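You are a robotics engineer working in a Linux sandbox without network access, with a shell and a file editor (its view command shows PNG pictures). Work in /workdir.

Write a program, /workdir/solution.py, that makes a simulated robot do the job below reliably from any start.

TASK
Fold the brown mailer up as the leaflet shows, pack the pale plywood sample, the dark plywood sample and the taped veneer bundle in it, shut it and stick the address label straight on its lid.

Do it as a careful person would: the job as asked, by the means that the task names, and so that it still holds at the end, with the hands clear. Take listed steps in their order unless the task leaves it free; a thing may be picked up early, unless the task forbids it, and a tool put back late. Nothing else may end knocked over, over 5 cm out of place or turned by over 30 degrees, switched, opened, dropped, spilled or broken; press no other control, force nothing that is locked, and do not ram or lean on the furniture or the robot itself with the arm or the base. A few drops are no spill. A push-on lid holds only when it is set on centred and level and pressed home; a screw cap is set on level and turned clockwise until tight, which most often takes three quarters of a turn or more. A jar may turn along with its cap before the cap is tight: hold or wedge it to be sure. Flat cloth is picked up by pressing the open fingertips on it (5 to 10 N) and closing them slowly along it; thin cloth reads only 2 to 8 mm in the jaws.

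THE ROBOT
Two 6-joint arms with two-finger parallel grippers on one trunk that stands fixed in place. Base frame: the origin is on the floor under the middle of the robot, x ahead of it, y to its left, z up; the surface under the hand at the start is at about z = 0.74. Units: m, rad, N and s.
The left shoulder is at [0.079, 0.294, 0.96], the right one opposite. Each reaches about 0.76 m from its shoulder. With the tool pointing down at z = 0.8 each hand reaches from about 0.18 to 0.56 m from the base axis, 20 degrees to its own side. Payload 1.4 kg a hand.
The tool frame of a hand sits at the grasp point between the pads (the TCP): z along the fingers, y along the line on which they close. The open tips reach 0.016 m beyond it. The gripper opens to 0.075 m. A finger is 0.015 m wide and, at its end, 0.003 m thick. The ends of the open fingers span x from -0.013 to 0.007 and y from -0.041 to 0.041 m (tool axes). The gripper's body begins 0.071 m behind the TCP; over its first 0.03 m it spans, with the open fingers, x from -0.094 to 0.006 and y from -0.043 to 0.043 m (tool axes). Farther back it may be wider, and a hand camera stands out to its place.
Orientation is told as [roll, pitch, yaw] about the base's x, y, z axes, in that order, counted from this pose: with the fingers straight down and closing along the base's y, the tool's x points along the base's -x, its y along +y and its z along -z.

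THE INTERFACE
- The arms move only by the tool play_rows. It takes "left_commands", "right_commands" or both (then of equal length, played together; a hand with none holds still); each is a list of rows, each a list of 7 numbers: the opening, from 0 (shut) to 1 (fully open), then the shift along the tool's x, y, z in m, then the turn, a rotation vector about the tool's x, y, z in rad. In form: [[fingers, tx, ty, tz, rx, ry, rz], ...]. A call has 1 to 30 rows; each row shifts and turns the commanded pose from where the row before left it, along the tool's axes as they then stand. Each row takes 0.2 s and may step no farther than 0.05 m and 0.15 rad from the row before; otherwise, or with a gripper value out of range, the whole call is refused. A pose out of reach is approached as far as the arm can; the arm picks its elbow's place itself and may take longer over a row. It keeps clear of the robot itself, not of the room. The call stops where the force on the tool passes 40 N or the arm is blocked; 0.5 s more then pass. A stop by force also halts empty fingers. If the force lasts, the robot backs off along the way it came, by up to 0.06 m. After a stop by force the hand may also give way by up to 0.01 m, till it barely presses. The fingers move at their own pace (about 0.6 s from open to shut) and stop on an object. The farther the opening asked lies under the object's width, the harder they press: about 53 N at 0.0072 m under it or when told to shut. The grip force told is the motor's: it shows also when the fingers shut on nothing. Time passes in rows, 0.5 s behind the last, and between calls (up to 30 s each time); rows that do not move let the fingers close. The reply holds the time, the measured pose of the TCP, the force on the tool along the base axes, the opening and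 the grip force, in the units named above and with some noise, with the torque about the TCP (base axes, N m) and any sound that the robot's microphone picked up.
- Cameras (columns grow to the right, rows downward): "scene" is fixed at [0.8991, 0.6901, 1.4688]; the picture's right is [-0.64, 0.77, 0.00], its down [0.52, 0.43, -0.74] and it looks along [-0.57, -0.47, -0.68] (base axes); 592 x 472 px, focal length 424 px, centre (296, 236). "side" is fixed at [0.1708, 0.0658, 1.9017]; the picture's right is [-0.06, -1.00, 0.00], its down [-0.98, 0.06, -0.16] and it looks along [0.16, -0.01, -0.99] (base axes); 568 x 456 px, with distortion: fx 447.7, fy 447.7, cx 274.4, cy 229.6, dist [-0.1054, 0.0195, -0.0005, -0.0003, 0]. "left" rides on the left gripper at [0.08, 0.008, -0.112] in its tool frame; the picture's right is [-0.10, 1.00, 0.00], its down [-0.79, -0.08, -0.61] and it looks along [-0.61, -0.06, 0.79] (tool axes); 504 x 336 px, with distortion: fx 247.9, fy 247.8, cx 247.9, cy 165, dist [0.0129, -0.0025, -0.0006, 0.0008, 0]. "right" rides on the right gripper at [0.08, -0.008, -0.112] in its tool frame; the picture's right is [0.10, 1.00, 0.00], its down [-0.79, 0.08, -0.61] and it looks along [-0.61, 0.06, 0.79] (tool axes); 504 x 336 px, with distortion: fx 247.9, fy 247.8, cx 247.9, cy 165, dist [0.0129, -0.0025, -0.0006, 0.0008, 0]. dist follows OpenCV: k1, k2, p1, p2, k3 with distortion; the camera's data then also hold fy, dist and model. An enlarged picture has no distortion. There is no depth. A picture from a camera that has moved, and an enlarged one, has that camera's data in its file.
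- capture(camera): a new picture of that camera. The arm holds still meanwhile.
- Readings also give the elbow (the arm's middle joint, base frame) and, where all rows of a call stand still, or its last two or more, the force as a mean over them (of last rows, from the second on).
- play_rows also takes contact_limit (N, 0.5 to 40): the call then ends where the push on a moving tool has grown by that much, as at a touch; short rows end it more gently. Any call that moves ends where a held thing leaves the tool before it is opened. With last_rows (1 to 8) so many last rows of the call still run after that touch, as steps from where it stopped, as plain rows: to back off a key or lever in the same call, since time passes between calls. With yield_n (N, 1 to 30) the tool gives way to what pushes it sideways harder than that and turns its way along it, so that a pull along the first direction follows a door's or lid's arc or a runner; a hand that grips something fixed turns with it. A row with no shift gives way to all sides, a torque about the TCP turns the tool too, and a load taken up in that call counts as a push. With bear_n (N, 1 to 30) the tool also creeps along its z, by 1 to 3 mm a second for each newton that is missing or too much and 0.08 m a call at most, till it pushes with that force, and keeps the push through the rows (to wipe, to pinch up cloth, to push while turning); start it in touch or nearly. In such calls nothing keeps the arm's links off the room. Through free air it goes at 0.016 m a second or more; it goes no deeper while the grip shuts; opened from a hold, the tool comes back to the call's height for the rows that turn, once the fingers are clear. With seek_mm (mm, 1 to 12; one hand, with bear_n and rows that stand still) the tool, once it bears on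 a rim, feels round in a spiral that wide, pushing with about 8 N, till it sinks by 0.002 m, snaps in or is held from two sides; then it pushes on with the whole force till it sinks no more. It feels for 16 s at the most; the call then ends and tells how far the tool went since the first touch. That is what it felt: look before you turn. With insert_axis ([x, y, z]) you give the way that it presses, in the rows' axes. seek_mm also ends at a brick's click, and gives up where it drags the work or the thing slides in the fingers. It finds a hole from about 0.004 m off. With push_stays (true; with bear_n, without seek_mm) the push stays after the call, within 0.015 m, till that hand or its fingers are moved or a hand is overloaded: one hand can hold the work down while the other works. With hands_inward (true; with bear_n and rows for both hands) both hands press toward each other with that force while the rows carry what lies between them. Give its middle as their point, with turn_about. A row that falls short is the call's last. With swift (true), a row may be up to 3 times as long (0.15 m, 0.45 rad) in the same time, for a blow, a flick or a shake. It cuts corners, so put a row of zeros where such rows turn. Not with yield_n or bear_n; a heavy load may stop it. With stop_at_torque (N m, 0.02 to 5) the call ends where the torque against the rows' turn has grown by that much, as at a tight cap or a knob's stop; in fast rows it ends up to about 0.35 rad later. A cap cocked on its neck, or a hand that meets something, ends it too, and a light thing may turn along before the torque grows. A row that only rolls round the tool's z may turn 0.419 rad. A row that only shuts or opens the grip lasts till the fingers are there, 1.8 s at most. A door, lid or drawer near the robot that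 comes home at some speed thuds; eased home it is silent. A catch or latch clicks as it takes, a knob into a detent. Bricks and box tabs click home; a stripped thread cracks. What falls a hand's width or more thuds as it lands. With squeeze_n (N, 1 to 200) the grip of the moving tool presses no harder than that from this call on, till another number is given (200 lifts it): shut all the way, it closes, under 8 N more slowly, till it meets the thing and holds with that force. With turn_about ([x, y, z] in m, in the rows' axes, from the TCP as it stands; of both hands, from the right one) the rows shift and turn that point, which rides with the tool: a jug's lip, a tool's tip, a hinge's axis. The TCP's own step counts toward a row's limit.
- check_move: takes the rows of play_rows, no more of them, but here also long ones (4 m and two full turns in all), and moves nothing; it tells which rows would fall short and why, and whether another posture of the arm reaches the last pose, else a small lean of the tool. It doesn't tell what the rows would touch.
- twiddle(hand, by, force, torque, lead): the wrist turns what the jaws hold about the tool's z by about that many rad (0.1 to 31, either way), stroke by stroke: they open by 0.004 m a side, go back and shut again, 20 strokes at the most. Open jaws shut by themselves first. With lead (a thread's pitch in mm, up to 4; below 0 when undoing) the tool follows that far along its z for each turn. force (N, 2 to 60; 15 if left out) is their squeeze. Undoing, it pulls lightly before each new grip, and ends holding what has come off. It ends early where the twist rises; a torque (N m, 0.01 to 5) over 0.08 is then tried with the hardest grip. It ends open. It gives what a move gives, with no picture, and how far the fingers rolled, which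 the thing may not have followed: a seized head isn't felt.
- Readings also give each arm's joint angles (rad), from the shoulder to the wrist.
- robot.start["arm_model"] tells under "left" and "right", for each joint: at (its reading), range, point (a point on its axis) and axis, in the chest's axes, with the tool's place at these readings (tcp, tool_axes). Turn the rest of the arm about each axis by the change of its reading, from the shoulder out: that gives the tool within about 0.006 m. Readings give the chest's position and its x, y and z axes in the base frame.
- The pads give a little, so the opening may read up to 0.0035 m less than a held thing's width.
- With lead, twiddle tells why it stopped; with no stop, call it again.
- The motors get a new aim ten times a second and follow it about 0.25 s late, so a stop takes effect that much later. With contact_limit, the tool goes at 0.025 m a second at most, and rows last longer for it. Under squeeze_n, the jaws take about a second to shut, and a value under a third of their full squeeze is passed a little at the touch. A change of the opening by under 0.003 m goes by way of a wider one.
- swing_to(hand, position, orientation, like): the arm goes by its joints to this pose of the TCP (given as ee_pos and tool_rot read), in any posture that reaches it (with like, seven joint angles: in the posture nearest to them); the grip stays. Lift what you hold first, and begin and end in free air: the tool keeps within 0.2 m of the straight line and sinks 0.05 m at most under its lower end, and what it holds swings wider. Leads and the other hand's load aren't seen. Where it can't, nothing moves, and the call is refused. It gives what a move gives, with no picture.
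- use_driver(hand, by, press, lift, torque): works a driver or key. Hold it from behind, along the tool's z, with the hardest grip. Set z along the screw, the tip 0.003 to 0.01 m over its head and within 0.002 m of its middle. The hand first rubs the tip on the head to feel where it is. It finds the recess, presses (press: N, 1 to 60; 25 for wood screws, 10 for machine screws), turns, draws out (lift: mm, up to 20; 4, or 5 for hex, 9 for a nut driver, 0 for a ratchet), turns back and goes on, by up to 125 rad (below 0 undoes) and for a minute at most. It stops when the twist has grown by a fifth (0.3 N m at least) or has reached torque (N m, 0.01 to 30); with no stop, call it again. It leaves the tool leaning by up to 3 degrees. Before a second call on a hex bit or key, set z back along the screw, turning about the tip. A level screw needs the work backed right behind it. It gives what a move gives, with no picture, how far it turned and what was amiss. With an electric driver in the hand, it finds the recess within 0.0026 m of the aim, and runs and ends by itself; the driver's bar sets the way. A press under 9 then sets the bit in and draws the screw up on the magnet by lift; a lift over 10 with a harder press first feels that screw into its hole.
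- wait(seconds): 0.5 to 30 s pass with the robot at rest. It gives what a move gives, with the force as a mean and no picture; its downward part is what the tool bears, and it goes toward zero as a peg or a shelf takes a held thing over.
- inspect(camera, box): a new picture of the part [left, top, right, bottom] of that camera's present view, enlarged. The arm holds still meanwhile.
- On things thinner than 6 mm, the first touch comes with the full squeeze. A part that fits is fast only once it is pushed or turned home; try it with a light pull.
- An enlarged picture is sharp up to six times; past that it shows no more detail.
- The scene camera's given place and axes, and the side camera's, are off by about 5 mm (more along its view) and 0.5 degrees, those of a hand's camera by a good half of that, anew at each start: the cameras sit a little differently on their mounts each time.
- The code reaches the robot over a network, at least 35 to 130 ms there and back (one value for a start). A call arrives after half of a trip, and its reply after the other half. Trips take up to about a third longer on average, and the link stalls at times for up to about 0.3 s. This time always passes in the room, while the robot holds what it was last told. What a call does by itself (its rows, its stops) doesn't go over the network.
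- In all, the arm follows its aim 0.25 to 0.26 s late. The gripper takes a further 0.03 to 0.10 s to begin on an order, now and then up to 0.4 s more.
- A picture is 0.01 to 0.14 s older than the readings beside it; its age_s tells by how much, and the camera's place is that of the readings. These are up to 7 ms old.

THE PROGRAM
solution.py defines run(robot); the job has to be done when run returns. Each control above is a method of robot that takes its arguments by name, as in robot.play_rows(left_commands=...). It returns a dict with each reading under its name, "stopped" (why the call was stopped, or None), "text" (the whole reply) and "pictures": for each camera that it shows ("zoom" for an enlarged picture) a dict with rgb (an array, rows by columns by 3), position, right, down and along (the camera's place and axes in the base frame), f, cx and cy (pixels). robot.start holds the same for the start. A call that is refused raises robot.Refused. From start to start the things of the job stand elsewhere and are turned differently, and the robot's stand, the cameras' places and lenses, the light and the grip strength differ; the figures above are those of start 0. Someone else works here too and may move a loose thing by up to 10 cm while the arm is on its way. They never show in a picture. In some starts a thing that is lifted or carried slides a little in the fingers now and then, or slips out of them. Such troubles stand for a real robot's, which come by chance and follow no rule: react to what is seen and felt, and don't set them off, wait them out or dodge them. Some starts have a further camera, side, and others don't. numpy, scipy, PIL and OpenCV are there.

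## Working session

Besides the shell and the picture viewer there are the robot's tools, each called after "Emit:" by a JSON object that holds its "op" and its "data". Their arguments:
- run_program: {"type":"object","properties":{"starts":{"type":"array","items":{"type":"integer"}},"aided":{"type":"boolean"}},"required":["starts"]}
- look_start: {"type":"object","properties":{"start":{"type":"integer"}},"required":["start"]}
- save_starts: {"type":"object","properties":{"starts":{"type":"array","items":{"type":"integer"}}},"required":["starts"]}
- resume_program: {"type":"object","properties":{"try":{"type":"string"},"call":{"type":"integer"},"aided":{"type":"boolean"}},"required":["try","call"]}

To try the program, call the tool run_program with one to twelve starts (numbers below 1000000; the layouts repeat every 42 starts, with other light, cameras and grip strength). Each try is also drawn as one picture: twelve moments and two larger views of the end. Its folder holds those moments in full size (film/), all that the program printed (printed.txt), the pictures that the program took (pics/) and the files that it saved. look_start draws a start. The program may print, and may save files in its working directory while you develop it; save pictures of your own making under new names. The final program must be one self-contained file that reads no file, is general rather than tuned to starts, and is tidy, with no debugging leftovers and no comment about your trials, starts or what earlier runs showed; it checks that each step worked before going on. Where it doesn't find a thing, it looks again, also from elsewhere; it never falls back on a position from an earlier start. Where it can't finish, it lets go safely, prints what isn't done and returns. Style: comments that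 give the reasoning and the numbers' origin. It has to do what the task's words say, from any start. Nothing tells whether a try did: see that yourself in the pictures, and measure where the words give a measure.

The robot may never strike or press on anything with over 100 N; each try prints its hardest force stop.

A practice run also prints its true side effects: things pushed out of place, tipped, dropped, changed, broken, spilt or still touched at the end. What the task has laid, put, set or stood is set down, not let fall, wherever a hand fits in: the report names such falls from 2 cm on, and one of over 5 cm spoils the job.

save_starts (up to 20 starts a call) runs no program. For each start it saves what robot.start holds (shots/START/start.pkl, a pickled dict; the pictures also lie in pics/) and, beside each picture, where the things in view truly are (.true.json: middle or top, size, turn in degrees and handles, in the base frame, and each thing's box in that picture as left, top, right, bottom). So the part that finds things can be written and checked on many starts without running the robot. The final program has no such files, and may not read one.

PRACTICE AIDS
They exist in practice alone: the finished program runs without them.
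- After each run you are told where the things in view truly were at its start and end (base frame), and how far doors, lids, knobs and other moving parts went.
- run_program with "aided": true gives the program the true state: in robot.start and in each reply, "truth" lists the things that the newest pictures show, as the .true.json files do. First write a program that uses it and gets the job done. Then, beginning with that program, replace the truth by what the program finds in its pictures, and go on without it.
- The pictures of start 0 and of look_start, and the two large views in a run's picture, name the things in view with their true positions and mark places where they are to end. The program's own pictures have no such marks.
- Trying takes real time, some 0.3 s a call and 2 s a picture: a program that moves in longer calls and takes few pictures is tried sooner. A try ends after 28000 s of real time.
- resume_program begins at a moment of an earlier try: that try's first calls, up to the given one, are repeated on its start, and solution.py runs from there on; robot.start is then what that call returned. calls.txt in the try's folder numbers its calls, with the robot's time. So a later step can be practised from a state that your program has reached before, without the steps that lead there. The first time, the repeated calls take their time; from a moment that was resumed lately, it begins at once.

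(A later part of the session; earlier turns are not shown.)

```bash
cd /workdir; mkdir -p tools view; cat > tools/summ.py <<'E'
import json,glob,os,pickle,numpy as np
for s in list(range(44))+[84,85]:
    th={}
    for f in glob.glob(f'shots/{s}/pics/*.true.json'):
        for t in json.load(open(f))['things']: th[t['name']]=t
    st=pickle.load(open(f'shots/{s}/start.pkl','rb'))
    print('---',s,list(st['pictures']),st['left_ee_pos'],st['right_ee_pos'], st['chest position'], np.round(st['pictures']['scene']['position'],2))
    for n,t in th.items():
        if 'moves' in t: continue
        print('   ',n,t.get('centre',t.get('top')),t['size'],t['yaw'])
E
python3 tools/summ.py
```

```text
--- 0 ['scene', 'right', 'left', 'side'] [0.3472, 0.1861, 0.9561] [0.3207, -0.0901, 0.9564] [-0.0001, -0.0, 0.96] [0.9  0.69 1.47]
    brown mailer [0.357, -0.001, 0.741] [0.206, 0.123, 0.003] -69.0
    pale plywood sample [0.334, 0.464, 0.749] [0.1, 0.048, 0.018] 77.0
    brown mailer inside [0.361, 0.001, 0.743] [0.162, 0.096] -69.0
    dark plywood sample [0.476, 0.33, 0.749] [0.1, 0.048, 0.018] -155.0
    taped veneer bundle [0.26, -0.249, 0.749] [0.101, 0.048, 0.018] -9.0
    address label [0.382, -0.344, 0.815] [0.066, 0.09, 0.0] -123.0
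--- 1 ['scene', 'right', 'left', 'side'] [0.3098, 0.2457, 0.9929] [0.2661, -0.0656, 1.0005] [0.0002, 0.0001, 0.9599] [ 0.16 -0.71  1.43]
    brown mailer [0.419, 0.118, 0.741] [0.206, 0.123, 0.003] 160.0
    pale plywood sample [0.266, 0.405, 0.749] [0.1, 0.048, 0.018] 127.0
    brown mailer inside [0.418, 0.115, 0.743] [0.162, 0.096] 160.0
    dark plywood sample [0.612, 0.439, 0.749] [0.1, 0.048, 0.018] -114.0
    taped veneer bundle [0.43, -0.291, 0.749] [0.101, 0.048, 0.018] 15.0
    address label [0.573, -0.235, 0.815] [0.066, 0.09, 0.0] -53.0
--- 2 ['scene', 'right', 'left', 'side'] [0.3225, 0.2267, 0.9558] [0.2983, -0.3964, 0.9538] [0.0001, 0.0, 0.9599] [0.06 0.89 1.51]
    brown mailer [0.379, 0.147, 0.741] [0.206, 0.123, 0.003] -125.0
    pale plywood sample [0.293, 0.505, 0.749] [0.1, 0.048, 0.018] -111.0
    brown mailer inside [0.382, 0.145, 0.743] [0.162, 0.096] -125.0
    dark plywood sample [0.538, 0.403, 0.749] [0.1, 0.048, 0.018] -56.0
    taped veneer bundle [0.368, -0.26, 0.749] [0.101, 0.048, 0.018] -161.0
    address label [0.535, -0.213, 0.815] [0.066, 0.09, 0.0] -81.0
--- 3 ['scene', 'right', 'left', 'side'] [0.3079, 0.1319, 1.0044] [0.3054, -0.1334, 0.9864] [-0.0001, 0.0, 0.9598] [-0.34  0.8   1.59]
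    brown mailer [0.421, 0.058, 0.741] [0.206, 0.123, 0.003] -110.0
    pale plywood sample [0.432, 0.393, 0.749] [0.1, 0.048, 0.018] 18.0
    brown mailer inside [0.425, 0.057, 0.743] [0.162, 0.096] -110.0
    dark plywood sample [0.627, 0.249, 0.749] [0.1, 0.048, 0.018] -138.0
    taped veneer bundle [0.456, -0.226, 0.749] [0.101, 0.048, 0.018] -31.0
    address label [0.426, -0.408, 0.815] [0.066, 0.09, 0.0] -64.0
--- 4 ['scene', 'right', 'left', 'side'] [0.3062, 0.247, 0.9551] [0.2699, -0.0344, 0.957] [0.0, 0.0001, 0.9599] [0.09 0.85 1.96]
    brown mailer [0.322, 0.089, 0.741] [0.206, 0.123, 0.003] -105.0
    pale plywood sample [0.249, 0.47, 0.749] [0.1, 0.048, 0.018] -109.0
    brown mailer inside [0.326, 0.088, 0.743] [0.162, 0.096] -105.0
    dark plywood sample [0.434, 0.461, 0.749] [0.1, 0.048, 0.018] 38.0
    taped veneer bundle [0.294, -0.247, 0.749] [0.101, 0.048, 0.018] 131.0
    address label [0.515, -0.251, 0.815] [0.066, 0.09, 0.0] -56.0
--- 5 ['scene', 'right', 'left', 'side'] [0.3462, 0.1883, 0.9566] [0.262, -0.074, 0.9962] [0.0, 0.0, 0.9599] [ 0.09 -0.74  1.46]
    brown mailer [0.513, 0.09, 0.741] [0.206, 0.123, 0.003] 146.0
    pale plywood sample [0.33, 0.344, 0.749] [0.1, 0.048, 0.018] 159.0
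    brown mailer inside [0.511, 0.086, 0.743] [0.162, 0.096] 146.0
    dark plywood sample [0.494, 0.38, 0.749] [0.1, 0.048, 0.018] 36.0
    taped veneer bundle [0.368, -0.365, 0.749] [0.101, 0.048, 0.018] -10.0
    address label [0.641, -0.166, 0.815] [0.066, 0.09, 0.0] -98.0
--- 6 ['scene', 'right', 'left', 'side'] [0.3125, 0.24, 0.9551] [0.2959, -0.4047, 0.9529] [-0.0, -0.0001, 0.96] [-0.24  0.72  1.41]
    brown mailer [0.47, 0.152, 0.741] [0.206, 0.123, 0.003] -179.0
    pale plywood sample [0.347, 0.494, 0.749] [0.1, 0.048, 0.018] 139.0
    brown mailer inside [0.47, 0.148, 0.743] [0.162, 0.096] -179.0
    dark plywood sample [0.55, 0.467, 0.749] [0.1, 0.048, 0.018] -157.0
    taped veneer bundle [0.325, -0.322, 0.749] [0.101, 0.048, 0.018] 160.0
    address label [0.508, -0.25, 0.815] [0.066, 0.09, 0.0] -90.0
    label feeder [0.546, -0.25, 0.777] [0.12, 0.118, 0.075] -90.0
--- 7 ['scene', 'right', 'left', 'side'] [0.3588, 0.1637, 0.9564] [0.3148, -0.1081, 0.956] [0.0002, 0.0001, 0.9599] [ 0.58 -0.76  1.55]
    brown mailer [0.424, 0.028, 0.741] [0.206, 0.123, 0.003] -119.0
    pale plywood sample [0.392, 0.307, 0.749] [0.1, 0.048, 0.018] -126.0
    brown mailer inside [0.427, 0.026, 0.743] [0.162, 0.096] -119.0
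    dark plywood sample [0.581, 0.372, 0.749] [0.1, 0.048, 0.018] -15.0
    taped veneer bundle [0.296, -0.358, 0.749] [0.101, 0.048, 0.018] 31.0
    address label [0.477, -0.392, 0.815] [0.066, 0.09, 0.0] -64.0
--- 8 ['scene', 'right', 'left', 'side'] [0.2967, 0.1522, 1.0193] [0.3031, -0.1368, 1.0072] [-0.0002, 0.0001, 0.96] [0.08 0.72 1.57]
    brown mailer [0.394, 0.018, 0.741] [0.206, 0.123, 0.003] -116.0
    pale plywood sample [0.363, 0.293, 0.749] [0.1, 0.048, 0.018] 120.0
    brown mailer inside [0.398, 0.016, 0.743] [0.162, 0.096] -116.0
    dark plywood sample [0.526, 0.448, 0.749] [0.1, 0.048, 0.018] -57.0
    taped veneer bundle [0.43, -0.428, 0.749] [0.101, 0.048, 0.018] -118.0
    address label [0.669, -0.284, 0.815] [0.066, 0.09, 0.0] -123.0
--- 9 ['scene', 'right', 'left', 'side'] [0.2807, 0.182, 1.0223] [0.2644, -0.071, 0.9927] [0.0001, -0.0, 0.96] [0.23 0.88 1.53]
    brown mailer [0.363, 0.085, 0.741] [0.206, 0.123, 0.003] -106.0
    pale plywood sample [0.385, 0.454, 0.749] [0.1, 0.048, 0.018] -71.0
    brown mailer inside [0.367, 0.084, 0.743] [0.162, 0.096] -106.0
    dark plywood sample [0.55, 0.417, 0.749] [0.1, 0.048, 0.018] 68.0
    taped veneer bundle [0.307, -0.278, 0.749] [0.101, 0.048, 0.018] -157.0
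    address label [0.565, -0.176, 0.815] [0.066, 0.09, 0.0] -102.0
--- 10 ['scene', 'right', 'left', 'side'] [0.3479, 0.1878, 0.9559] [0.3233, -0.09, 0.9562] [-0.0001, -0.0001, 0.96] [0.74 0.79 1.56]
    brown mailer [0.422, 0.069, 0.741] [0.206, 0.123, 0.003] -116.0
    pale plywood sample [0.555, 0.474, 0.749] [0.1, 0.048, 0.018] -95.0
    brown mailer inside [0.425, 0.067, 0.743] [0.162, 0.096] -116.0
    dark plywood sample [0.396, 0.352, 0.749] [0.1, 0.048, 0.018] -44.0
    taped veneer bundle [0.351, -0.317, 0.749] [0.101, 0.048, 0.018] -124.0
    address label [0.471, -0.249, 0.815] [0.066, 0.09, 0.0] -61.0
--- 11 ['scene', 'right', 'left', 'side'] [0.3098, 0.1244, 0.956] [0.2544, -0.4727, 1.006] [0.0001, -0.0001, 0.9602] [ 0.64 -1.05  1.82]
    brown mailer [0.336, -0.01, 0.741] [0.206, 0.123, 0.003] -92.0
    pale plywood sample [0.466, 0.264, 0.749] [0.1, 0.048, 0.018] -44.0
    brown mailer inside [0.34, -0.01, 0.743] [0.162, 0.096] -92.0
    dark plywood sample [0.421, 0.385, 0.749] [0.1, 0.048, 0.018] 136.0
    taped veneer bundle [0.285, -0.457, 0.749] [0.101, 0.048, 0.018] -121.0
    address label [0.626, -0.303, 0.815] [0.066, 0.09, 0.0] -61.0
--- 12 ['scene', 'right', 'left', 'side'] [0.3347, 0.2028, 0.9555] [0.2667, -0.0602, 0.9557] [0.0001, 0.0, 0.96] [ 0.02 -1.35  1.81]
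    brown mailer [0.464, 0.131, 0.741] [0.206, 0.123, 0.003] 142.0
    pale plywood sample [0.321, 0.402, 0.749] [0.1, 0.048, 0.018] -47.0
    brown mailer inside [0.462, 0.128, 0.743] [0.162, 0.096] 142.0
    dark plywood sample [0.572, 0.336, 0.749] [0.1, 0.048, 0.018] -5.0
    taped veneer bundle [0.361, -0.33, 0.749] [0.101, 0.048, 0.018] 126.0
    address label [0.457, -0.356, 0.815] [0.066, 0.09, 0.0] -89.0
--- 13 ['scene', 'right', 'left', 'side'] [0.3204, 0.0993, 0.9557] [0.3372, -0.2055, 0.956] [0.0, 0.0, 0.9601] [0.07 0.79 1.59]
    brown mailer [0.28, -0.018, 0.741] [0.206, 0.123, 0.003] -83.0
    pale plywood sample [0.406, 0.333, 0.749] [0.1, 0.048, 0.018] -50.0
    brown mailer inside [0.284, -0.017, 0.743] [0.162, 0.096] -83.0
    dark plywood sample [0.543, 0.229, 0.749] [0.1, 0.048, 0.018] 99.0
    taped veneer bundle [0.294, -0.392, 0.749] [0.101, 0.048, 0.018] -75.0
    address label [0.451, -0.303, 0.815] [0.066, 0.09, 0.0] -112.0
--- 14 ['scene', 'right', 'left', 'side'] [0.2677, 0.049, 0.9567] [0.3286, -0.2166, 0.9954] [-0.0, -0.0001, 0.9599] [ 0.07 -1.01  1.73]
    brown mailer [0.287, -0.062, 0.741] [0.206, 0.123, 0.003] -71.0
    pale plywood sample [0.492, 0.39, 0.749] [0.1, 0.048, 0.018] -93.0
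    brown mailer inside [0.291, -0.06, 0.743] [0.162, 0.096] -71.0
    dark plywood sample [0.471, 0.195, 0.749] [0.1, 0.048, 0.018] 1.0
    taped veneer bundle [0.291, -0.387, 0.749] [0.101, 0.048, 0.018] 174.0
    address label [0.592, -0.343, 0.815] [0.066, 0.09, 0.0] -86.0
--- 15 ['scene', 'right', 'left', 'side'] [0.328, 0.2202, 0.956] [0.3213, -0.0902, 0.9566] [0.0002, 0.0, 0.9601] [-0.03  0.79  1.53]
    brown mailer [0.394, 0.01, 0.741] [0.206, 0.123, 0.003] 7.0
    pale plywood sample [0.293, 0.371, 0.749] [0.1, 0.048, 0.018] -122.0
    brown mailer inside [0.393, 0.014, 0.743] [0.162, 0.096] 7.0
    dark plywood sample [0.447, 0.566, 0.749] [0.1, 0.048, 0.018] -81.0
    taped veneer bundle [0.345, -0.226, 0.749] [0.101, 0.048, 0.018] 78.0
    address label [0.501, -0.243, 0.815] [0.066, 0.09, 0.0] -60.0
--- 16 ['scene', 'right', 'left', 'side'] [0.3424, 0.2413, 0.9554] [0.2975, -0.4001, 0.9538] [-0.0001, -0.0, 0.96] [-0.09  0.85  1.56]
    brown mailer [0.417, 0.142, 0.741] [0.206, 0.123, 0.003] -86.0
    pale plywood sample [0.272, 0.41, 0.749] [0.1, 0.048, 0.018] 69.0
    brown mailer inside [0.421, 0.143, 0.743] [0.162, 0.096] -86.0
    dark plywood sample [0.561, 0.489, 0.749] [0.1, 0.048, 0.018] 60.0
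    taped veneer bundle [0.397, -0.286, 0.749] [0.101, 0.048, 0.018] -95.0
    address label [0.509, -0.187, 0.815] [0.066, 0.09, 0.0] -59.0
--- 17 ['scene', 'right', 'left', 'side'] [0.3622, 0.278, 0.9556] [0.29, -0.4211, 0.9544] [-0.0, -0.0001, 0.96] [-0.08 -0.8   1.82]
    brown mailer [0.489, 0.141, 0.741] [0.206, 0.123, 0.003] -143.0
    pale plywood sample [0.435, 0.449, 0.749] [0.1, 0.048, 0.018] -74.0
    brown mailer inside [0.491, 0.138, 0.743] [0.162, 0.096] -143.0
    dark plywood sample [0.585, 0.423, 0.749] [0.1, 0.048, 0.018] -165.0
    taped veneer bundle [0.525, -0.383, 0.749] [0.101, 0.048, 0.018] 1.0
    address label [0.482, -0.224, 0.815] [0.066, 0.09, 0.0] -110.0
    label feeder [0.518, -0.237, 0.777] [0.12, 0.118, 0.075] -110.0
--- 18 ['scene', 'right', 'left', 'side'] [0.3117, 0.1227, 0.9559] [0.3053, -0.1339, 0.9562] [-0.0002, 0.0, 0.96] [0.   0.77 1.43]
    brown mailer [0.462, 0.066, 0.741] [0.206, 0.123, 0.003] -137.0
    pale plywood sample [0.341, 0.29, 0.749] [0.1, 0.048, 0.018] 161.0
    brown mailer inside [0.465, 0.063, 0.743] [0.162, 0.096] -137.0
    dark plywood sample [0.512, 0.419, 0.749] [0.1, 0.048, 0.018] 102.0
    taped veneer bundle [0.358, -0.394, 0.749] [0.101, 0.048, 0.018] 90.0
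    address label [0.45, -0.347, 0.815] [0.066, 0.09, 0.0] -86.0
    label feeder [0.488, -0.344, 0.777] [0.12, 0.118, 0.075] -86.0
--- 19 ['scene', 'right', 'left', 'side'] [0.2748, 0.1901, 1.0237] [0.259, -0.0827, 1.0092] [-0.0001, 0.0001, 0.96] [-0.19  0.81  1.89]
    brown mailer [0.394, 0.101, 0.741] [0.206, 0.123, 0.003] -97.0
    pale plywood sample [0.274, 0.355, 0.749] [0.1, 0.048, 0.018] 22.0
    brown mailer inside [0.398, 0.1, 0.743] [0.162, 0.096] -97.0
    dark plywood sample [0.553, 0.445, 0.749] [0.1, 0.048, 0.018] 86.0
    taped veneer bundle [0.285, -0.291, 0.749] [0.101, 0.048, 0.018] 17.0
    address label [0.512, -0.312, 0.815] [0.066, 0.09, 0.0] -116.0
--- 20 ['scene', 'right', 'left', 'side'] [0.3285, 0.3461, 0.9554] [0.2719, -0.003, 0.9566] [-0.0, -0.0, 0.96] [0.31 0.78 1.63]
    brown mailer [0.269, 0.174, 0.741] [0.206, 0.123, 0.003] -113.0
    pale plywood sample [0.396, 0.525, 0.749] [0.1, 0.048, 0.018] 65.0
    brown mailer inside [0.273, 0.172, 0.743] [0.162, 0.096] -113.0
    dark plywood sample [0.5, 0.34, 0.749] [0.1, 0.048, 0.018] -9.0
    taped veneer bundle [0.394, -0.124, 0.749] [0.101, 0.048, 0.018] -63.0
    address label [0.546, -0.133, 0.815] [0.066, 0.09, 0.0] -97.0
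--- 21 ['scene', 'right', 'left', 'side'] [0.2993, 0.1466, 0.9765] [0.258, -0.085, 1.0075] [-0.0003, -0.0002, 0.96] [0.13 0.84 1.47]
    brown mailer [0.424, 0.069, 0.741] [0.206, 0.123, 0.003] -72.0
    pale plywood sample [0.517, 0.344, 0.749] [0.1, 0.048, 0.018] 96.0
    brown mailer inside [0.428, 0.07, 0.743] [0.162, 0.096] -72.0
    dark plywood sample [0.635, 0.337, 0.749] [0.1, 0.048, 0.018] -38.0
    taped veneer bundle [0.514, -0.28, 0.749] [0.101, 0.048, 0.018] 65.0
    address label [0.656, -0.276, 0.815] [0.066, 0.09, 0.0] -59.0
--- 22 ['scene', 'right', 'left', 'side'] [0.3274, 0.2193, 0.982] [0.3184, -0.0954, 0.9795] [-0.0001, 0.0001, 0.96] [ 0.83 -0.95  1.76]
    brown mailer [0.444, 0.091, 0.741] [0.206, 0.123, 0.003] -112.0
    pale plywood sample [0.376, 0.432, 0.749] [0.1, 0.048, 0.018] 25.0
    brown mailer inside [0.447, 0.089, 0.743] [0.162, 0.096] -112.0
    dark plywood sample [0.536, 0.424, 0.749] [0.1, 0.048, 0.018] -114.0
    taped veneer bundle [0.258, -0.342, 0.749] [0.101, 0.048, 0.018] 106.0
    address label [0.585, -0.187, 0.815] [0.066, 0.09, 0.0] -123.0
--- 23 ['scene', 'right', 'left', 'side'] [0.3387, 0.2016, 0.9565] [0.2548, -0.0941, 1.0084] [0.0, 0.0001, 0.9599] [0.11 0.78 1.53]
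    brown mailer [0.284, 0.049, 0.741] [0.206, 0.123, 0.003] -114.0
    pale plywood sample [0.318, 0.443, 0.749] [0.1, 0.048, 0.018] 36.0
    brown mailer inside [0.288, 0.047, 0.743] [0.162, 0.096] -114.0
    dark plywood sample [0.554, 0.274, 0.749] [0.1, 0.048, 0.018] 118.0
    taped veneer bundle [0.416, -0.386, 0.749] [0.101, 0.048, 0.018] -14.0
    address label [0.549, -0.256, 0.815] [0.066, 0.09, 0.0] -78.0
--- 24 ['scene', 'right', 'left', 'side'] [0.2777, 0.4482, 1.017] [0.3082, -0.1258, 1.006] [0.0001, 0.0001, 0.9599] [ 0.28 -0.82  1.44]
    brown mailer [0.424, -0.046, 0.741] [0.206, 0.123, 0.003] -108.0
    pale plywood sample [0.482, 0.287, 0.749] [0.1, 0.048, 0.018] -141.0
    brown mailer inside [0.428, -0.048, 0.743] [0.162, 0.096] -108.0
    dark plywood sample [0.63, 0.301, 0.749] [0.1, 0.048, 0.018] 179.0
    taped veneer bundle [0.507, -0.392, 0.749] [0.101, 0.048, 0.018] 119.0
    address label [0.647, -0.325, 0.815] [0.066, 0.09, 0.0] -116.0
--- 25 ['scene', 'right', 'left', 'side'] [0.2889, 0.3696, 1.0026] [0.2714, 0.0138, 0.9564] [0.0, -0.0, 0.9599] [ 0.86 -0.02  1.7 ]
    brown mailer [0.266, 0.229, 0.741] [0.206, 0.123, 0.003] -39.0
    pale plywood sample [0.331, 0.592, 0.749] [0.1, 0.048, 0.018] -117.0
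    brown mailer inside [0.269, 0.233, 0.743] [0.162, 0.096] -39.0
    dark plywood sample [0.196, 0.486, 0.749] [0.1, 0.048, 0.018] -12.0
    taped veneer bundle [0.218, -0.209, 0.749] [0.101, 0.048, 0.018] 174.0
    address label [0.502, -0.124, 0.815] [0.066, 0.09, 0.0] -98.0
--- 26 ['scene', 'right', 'left', 'side'] [0.3038, 0.1368, 0.956] [0.3413, -0.1977, 0.9559] [0.0, 0.0001, 0.96] [0.21 0.6  1.71]
    brown mailer [0.309, -0.035, 0.741] [0.206, 0.123, 0.003] -75.0
    pale plywood sample [0.278, 0.283, 0.749] [0.1, 0.048, 0.018] 102.0
    brown mailer inside [0.312, -0.034, 0.743] [0.162, 0.096] -75.0
    dark plywood sample [0.49, 0.361, 0.749] [0.1, 0.048, 0.018] -178.0
    taped veneer bundle [0.321, -0.379, 0.749] [0.101, 0.048, 0.018] 32.0
    address label [0.575, -0.262, 0.815] [0.066, 0.09, 0.0] -92.0
--- 27 ['scene', 'right', 'left', 'side'] [0.3566, 0.1712, 0.9566] [0.3037, -0.1374, 0.9564] [-0.0001, -0.0, 0.96] [-0.05 -1.08  2.26]
    brown mailer [0.468, 0.027, 0.741] [0.206, 0.123, 0.003] -175.0
    pale plywood sample [0.27, 0.331, 0.749] [0.1, 0.048, 0.018] -107.0
    brown mailer inside [0.468, 0.023, 0.743] [0.162, 0.096] -175.0
    dark plywood sample [0.537, 0.278, 0.749] [0.1, 0.048, 0.018] 23.0
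    taped veneer bundle [0.292, -0.281, 0.749] [0.101, 0.048, 0.018] -153.0
    address label [0.477, -0.439, 0.815] [0.066, 0.09, 0.0] -93.0
--- 28 ['scene', 'right', 'left', 'side'] [0.3001, 0.2582, 0.9553] [0.298, -0.3965, 0.9541] [0.0001, -0.0, 0.96] [0.26 0.69 1.73]
    brown mailer [0.438, 0.194, 0.741] [0.206, 0.123, 0.003] -93.0
    pale plywood sample [0.326, 0.511, 0.749] [0.1, 0.048, 0.018] -67.0
    brown mailer inside [0.442, 0.194, 0.743] [0.162, 0.096] -93.0
    dark plywood sample [0.652, 0.427, 0.749] [0.1, 0.048, 0.018] 8.0
    taped veneer bundle [0.468, -0.326, 0.749] [0.101, 0.048, 0.018] -120.0
    address label [0.581, -0.182, 0.815] [0.066, 0.09, 0.0] -60.0
--- 29 ['scene', 'right', 'left', 'side'] [0.2995, 0.2599, 0.9952] [0.2704, -0.0422, 0.9564] [0.0001, -0.0002, 0.96] [ 0.79 -0.21  1.72]
    brown mailer [0.262, 0.095, 0.741] [0.206, 0.123, 0.003] -110.0
    pale plywood sample [0.288, 0.401, 0.749] [0.1, 0.048, 0.018] -74.0
    brown mailer inside [0.266, 0.094, 0.743] [0.162, 0.096] -110.0
    dark plywood sample [0.466, 0.379, 0.749] [0.1, 0.048, 0.018] 120.0
    taped veneer bundle [0.237, -0.254, 0.749] [0.101, 0.048, 0.018] -91.0
    address label [0.322, -0.273, 0.815] [0.066, 0.09, 0.0] -112.0
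--- 30 ['scene', 'right', 'left', 'side'] [0.3249, 0.2237, 1.012] [0.3211, -0.0866, 0.9561] [-0.0, -0.0002, 0.9599] [-0.09 -1.27  1.76]
    brown mailer [0.461, 0.012, 0.741] [0.206, 0.123, 0.003] -22.0
    pale plywood sample [0.334, 0.434, 0.749] [0.1, 0.048, 0.018] 51.0
    brown mailer inside [0.462, 0.016, 0.743] [0.162, 0.096] -22.0
    dark plywood sample [0.468, 0.54, 0.749] [0.1, 0.048, 0.018] 116.0
    taped veneer bundle [0.289, -0.188, 0.749] [0.101, 0.048, 0.018] 86.0
    address label [0.515, -0.213, 0.815] [0.066, 0.09, 0.0] -90.0
    label feeder [0.553, -0.213, 0.777] [0.12, 0.118, 0.075] -90.0
--- 31 ['scene', 'right', 'left', 'side'] [0.2814, 0.4327, 0.981] [0.3737, -0.2732, 0.956] [0.0001, 0.0001, 0.96] [0.69 0.67 1.6 ]
    brown mailer [0.429, -0.107, 0.741] [0.206, 0.123, 0.003] 30.0
    pale plywood sample [0.576, 0.291, 0.749] [0.1, 0.048, 0.018] 19.0
    brown mailer inside [0.427, -0.104, 0.743] [0.162, 0.096] 30.0
    dark plywood sample [0.434, 0.364, 0.749] [0.1, 0.048, 0.018] -161.0
    taped veneer bundle [0.237, -0.396, 0.749] [0.101, 0.048, 0.018] 115.0
    address label [0.458, -0.35, 0.815] [0.066, 0.09, 0.0] -90.0
    label feeder [0.496, -0.35, 0.777] [0.12, 0.118, 0.075] -90.0
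--- 32 ['scene', 'right', 'left', 'side'] [0.2216, 0.5058, 0.9969] [0.2696, -0.0367, 0.9561] [-0.0, 0.0001, 0.9599] [-0.9  -1.12  2.21]
    brown mailer [0.336, 0.119, 0.741] [0.206, 0.123, 0.003] -87.0
    pale plywood sample [0.442, 0.438, 0.749] [0.1, 0.048, 0.018] 152.0
    brown mailer inside [0.34, 0.119, 0.743] [0.162, 0.096] -87.0
    dark plywood sample [0.565, 0.319, 0.749] [0.1, 0.048, 0.018] 164.0
    taped veneer bundle [0.364, -0.212, 0.749] [0.101, 0.048, 0.018] -52.0
    address label [0.628, -0.209, 0.815] [0.066, 0.09, 0.0] -66.0
--- 33 ['scene', 'right', 'left', 'side'] [0.3234, 0.0898, 0.9564] [0.302, -0.5473, 0.9561] [0.0, 0.0001, 0.9601] [ 0.2  -0.58  1.75]
    brown mailer [0.448, -0.004, 0.741] [0.206, 0.123, 0.003] -111.0
    pale plywood sample [0.435, 0.232, 0.749] [0.1, 0.048, 0.018] 64.0
    brown mailer inside [0.452, -0.005, 0.743] [0.162, 0.096] -111.0
    dark plywood sample [0.637, 0.325, 0.749] [0.1, 0.048, 0.018] -10.0
    taped veneer bundle [0.499, -0.497, 0.749] [0.101, 0.048, 0.018] 51.0
    address label [0.698, -0.405, 0.815] [0.066, 0.09, 0.0] -107.0
--- 34 ['scene', 'right', 'left', 'side'] [0.3023, 0.1385, 0.9784] [0.3029, -0.1366, 0.9562] [-0.0001, -0.0002, 0.9601] [0.27 0.82 1.68]
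    brown mailer [0.357, -0.035, 0.741] [0.206, 0.123, 0.003] -83.0
    pale plywood sample [0.359, 0.307, 0.749] [0.1, 0.048, 0.018] -39.0
    brown mailer inside [0.361, -0.035, 0.743] [0.162, 0.096] -83.0
    dark plywood sample [0.562, 0.408, 0.749] [0.1, 0.048, 0.018] 16.0
    taped veneer bundle [0.282, -0.348, 0.749] [0.101, 0.048, 0.018] -132.0
    address label [0.428, -0.327, 0.815] [0.066, 0.09, 0.0] -82.0
--- 35 ['scene', 'right', 'left', 'side'] [0.2533, 0.0983, 1.0117] [0.3542, -0.1677, 0.956] [-0.0, 0.0001, 0.96] [0.87 0.28 1.66]
    brown mailer [0.456, -0.053, 0.741] [0.206, 0.123, 0.003] -78.0
    pale plywood sample [0.347, 0.272, 0.749] [0.1, 0.048, 0.018] 39.0
    brown mailer inside [0.46, -0.052, 0.743] [0.162, 0.096] -78.0
    dark plywood sample [0.585, 0.223, 0.749] [0.1, 0.048, 0.018] -144.0
    taped veneer bundle [0.402, -0.358, 0.749] [0.101, 0.048, 0.018] -40.0
    address label [0.566, -0.344, 0.815] [0.066, 0.09, 0.0] -60.0
--- 36 ['scene', 'right', 'left', 'side'] [0.2217, 0.508, 0.9549] [0.2689, -0.0488, 0.9555] [0.0001, 0.0001, 0.9601] [0.37 0.81 1.57]
    brown mailer [0.371, 0.099, 0.741] [0.206, 0.123, 0.003] -104.0
    pale plywood sample [0.333, 0.433, 0.749] [0.1, 0.048, 0.018] -43.0
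    brown mailer inside [0.375, 0.098, 0.743] [0.162, 0.096] -104.0
    dark plywood sample [0.543, 0.417, 0.749] [0.1, 0.048, 0.018] -156.0
    taped veneer bundle [0.353, -0.234, 0.749] [0.101, 0.048, 0.018] -15.0
    address label [0.456, -0.265, 0.815] [0.066, 0.09, 0.0] -88.0
--- 37 ['scene', 'right', 'left', 'side'] [0.3015, 0.5529, 0.9571] [0.2787, -0.441, 0.9533] [0.0002, 0.0, 0.96] [-0.46 -0.5   1.84]
    brown mailer [0.433, 0.022, 0.741] [0.206, 0.123, 0.003] -87.0
    pale plywood sample [0.467, 0.347, 0.749] [0.1, 0.048, 0.018] -161.0
    brown mailer inside [0.437, 0.022, 0.743] [0.162, 0.096] -87.0
    dark plywood sample [0.479, 0.536, 0.749] [0.1, 0.048, 0.018] 110.0
    taped veneer bundle [0.36, -0.363, 0.749] [0.101, 0.048, 0.018] -102.0
    address label [0.64, -0.236, 0.815] [0.066, 0.09, 0.0] -53.0
--- 38 ['scene', 'right', 'left', 'side'] [0.2687, 0.0403, 0.979] [0.3156, -0.2352, 0.9559] [-0.0001, 0.0, 0.9601] [0.19 0.72 1.5 ]
    brown mailer [0.398, -0.119, 0.741] [0.206, 0.123, 0.003] -22.0
    pale plywood sample [0.291, 0.197, 0.749] [0.1, 0.048, 0.018] -165.0
    brown mailer inside [0.399, -0.115, 0.743] [0.162, 0.096] -22.0
    dark plywood sample [0.462, 0.261, 0.749] [0.1, 0.048, 0.018] -63.0
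    taped veneer bundle [0.296, -0.363, 0.749] [0.101, 0.048, 0.018] 57.0
    address label [0.458, -0.38, 0.815] [0.066, 0.09, 0.0] -111.0
    label feeder [0.494, -0.393, 0.777] [0.12, 0.118, 0.075] -111.0
--- 39 ['scene', 'right', 'left', 'side'] [0.3084, 0.1248, 0.9562] [0.2952, -0.1542, 0.9836] [0.0, 0.0001, 0.9601] [0.25 0.7  1.64]
    brown mailer [0.461, -0.016, 0.741] [0.206, 0.123, 0.003] -127.0
    pale plywood sample [0.386, 0.362, 0.749] [0.1, 0.048, 0.018] 89.0
    brown mailer inside [0.465, -0.018, 0.743] [0.162, 0.096] -127.0
    dark plywood sample [0.608, 0.298, 0.749] [0.1, 0.048, 0.018] 158.0
    taped veneer bundle [0.37, -0.4, 0.749] [0.101, 0.048, 0.018] 21.0
    address label [0.594, -0.389, 0.815] [0.066, 0.09, 0.0] -123.0
--- 40 ['scene', 'right', 'left', 'side'] [0.3165, 0.2366, 0.9785] [0.298, -0.3987, 0.9523] [-0.0, -0.0001, 0.9602] [0.02 0.81 1.54]
    brown mailer [0.327, 0.081, 0.741] [0.206, 0.123, 0.003] -78.0
    pale plywood sample [0.358, 0.541, 0.749] [0.1, 0.048, 0.018] 92.0
    brown mailer inside [0.331, 0.082, 0.743] [0.162, 0.096] -78.0
    dark plywood sample [0.473, 0.36, 0.749] [0.1, 0.048, 0.018] 101.0
    taped veneer bundle [0.621, -0.062, 0.749] [0.101, 0.048, 0.018] 174.0
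    address label [0.385, -0.252, 0.815] [0.066, 0.09, 0.0] -86.0
    label feeder [0.422, -0.249, 0.777] [0.12, 0.118, 0.075] -86.0
--- 41 ['scene', 'right', 'left', 'side'] [0.321, 0.0897, 0.9569] [0.2964, -0.1512, 1.0155] [0.0, 0.0, 0.9599] [0.28 0.72 1.67]
    brown mailer [0.462, -0.021, 0.741] [0.206, 0.123, 0.003] -88.0
    pale plywood sample [0.571, 0.234, 0.749] [0.1, 0.048, 0.018] 124.0
    brown mailer inside [0.466, -0.02, 0.743] [0.162, 0.096] -88.0
    dark plywood sample [0.401, 0.331, 0.749] [0.1, 0.048, 0.018] 1.0
    taped veneer bundle [0.371, -0.337, 0.749] [0.101, 0.048, 0.018] 48.0
    address label [0.66, -0.33, 0.815] [0.066, 0.09, 0.0] -74.0
--- 42 ['scene', 'right', 'left', 'side'] [0.3425, 0.1955, 0.9561] [0.3196, -0.0934, 0.9563] [0.0, -0.0, 0.96] [ 0.89 -0.18  1.73]
    brown mailer [0.357, -0.001, 0.741] [0.206, 0.123, 0.003] -69.0
    pale plywood sample [0.334, 0.464, 0.749] [0.1, 0.048, 0.018] 77.0
    brown mailer inside [0.361, 0.001, 0.743] [0.162, 0.096] -69.0
    dark plywood sample [0.476, 0.33, 0.749] [0.1, 0.048, 0.018] -155.0
    taped veneer bundle [0.26, -0.249, 0.749] [0.101, 0.048, 0.018] -9.0
    address label [0.382, -0.344, 0.815] [0.066, 0.09, 0.0] -123.0
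--- 43 ['scene', 'right', 'left', 'side'] [0.2903, 0.167, 0.9999] [0.2908, -0.4164, 0.953] [-0.0, 0.0001, 0.96] [-0.1  -0.99  2.27]
    brown mailer [0.419, 0.118, 0.741] [0.206, 0.123, 0.003] 160.0
    pale plywood sample [0.266, 0.405, 0.749] [0.1, 0.048, 0.018] 127.0
    brown mailer inside [0.418, 0.115, 0.743] [0.162, 0.096] 160.0
    dark plywood sample [0.612, 0.439, 0.749] [0.1, 0.048, 0.018] -114.0
    taped veneer bundle [0.43, -0.291, 0.749] [0.101, 0.048, 0.018] 15.0
    address label [0.573, -0.235, 0.815] [0.066, 0.09, 0.0] -53.0
--- 84 ['scene', 'right', 'left', 'side'] [0.3057, 0.1339, 0.9565] [0.3125, -0.1183, 0.9564] [-0.0001, -0.0, 0.9602] [0.14 0.83 1.51]
    brown mailer [0.357, -0.001, 0.741] [0.206, 0.123, 0.003] -69.0
    pale plywood sample [0.334, 0.464, 0.749] [0.1, 0.048, 0.018] 77.0
    brown mailer inside [0.361, 0.001, 0.743] [0.162, 0.096] -69.0
    dark plywood sample [0.476, 0.329, 0.749] [0.1, 0.048, 0.018] -155.0
    taped veneer bundle [0.26, -0.249, 0.749] [0.101, 0.048, 0.018] -9.0
    address label [0.382, -0.344, 0.815] [0.066, 0.09, 0.0] -123.0
--- 85 ['scene', 'right', 'left', 'side'] [0.2756, 0.1861, 1.0282] [0.29, -0.4161, 0.9528] [-0.0, 0.0001, 0.9599] [0.05 0.76 1.54]
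    brown mailer [0.419, 0.118, 0.741] [0.206, 0.123, 0.003] 160.0
    pale plywood sample [0.266, 0.405, 0.749] [0.1, 0.048, 0.018] 127.0
    brown mailer inside [0.418, 0.115, 0.743] [0.162, 0.096] 160.0
    dark plywood sample [0.612, 0.439, 0.749] [0.1, 0.048, 0.018] -114.0
    taped veneer bundle [0.43, -0.291, 0.749] [0.101, 0.048, 0.018] 15.0
    address label [0.573, -0.235, 0.815] [0.066, 0.09, 0.0] -53.0
```

```bash
cd /workdir; python3 - <<'E'
import cv2,numpy as np
ims=[cv2.resize(cv2.imread(f'shots/{s}/pics/000_side.png'),(568,456)) for s in range(12)]
cv2.imwrite('view/side_a.png',np.vstack([np.hstack(ims[i*3:i*3+3]) for i in range(4)]))
ims=[cv2.resize(cv2.imread(f'shots/{s}/pics/000_scene.png'),(592,472)) for s in range(12)]
cv2.imwrite('view/scene_a.png',np.vstack([np.hstack(ims[i*3:i*3+3]) for i in range(4)]))
E
cat > solution.py <<'E'
import cv2
def run(robot):
    for i,b in enumerate([[55,5,250,125],[55,20,150,75],[150,20,250,75],[60,70,155,120],[150,70,250,120],[200,110,380,300]]):
        r=robot.inspect(camera="side",box=b)
        print(r.keys(), r['text'], {k:(v if k!='rgb' else v.shape) for k,v in r['pictures']['zoom'].items()})
    r=robot.inspect(camera="scene",box=[80,120,170,200])
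    r=robot.inspect(camera="scene",box=[120,170,320,320])
    r=robot.inspect(camera="right",box=[0,40,140,200])
E
```

```text
(no output)
```

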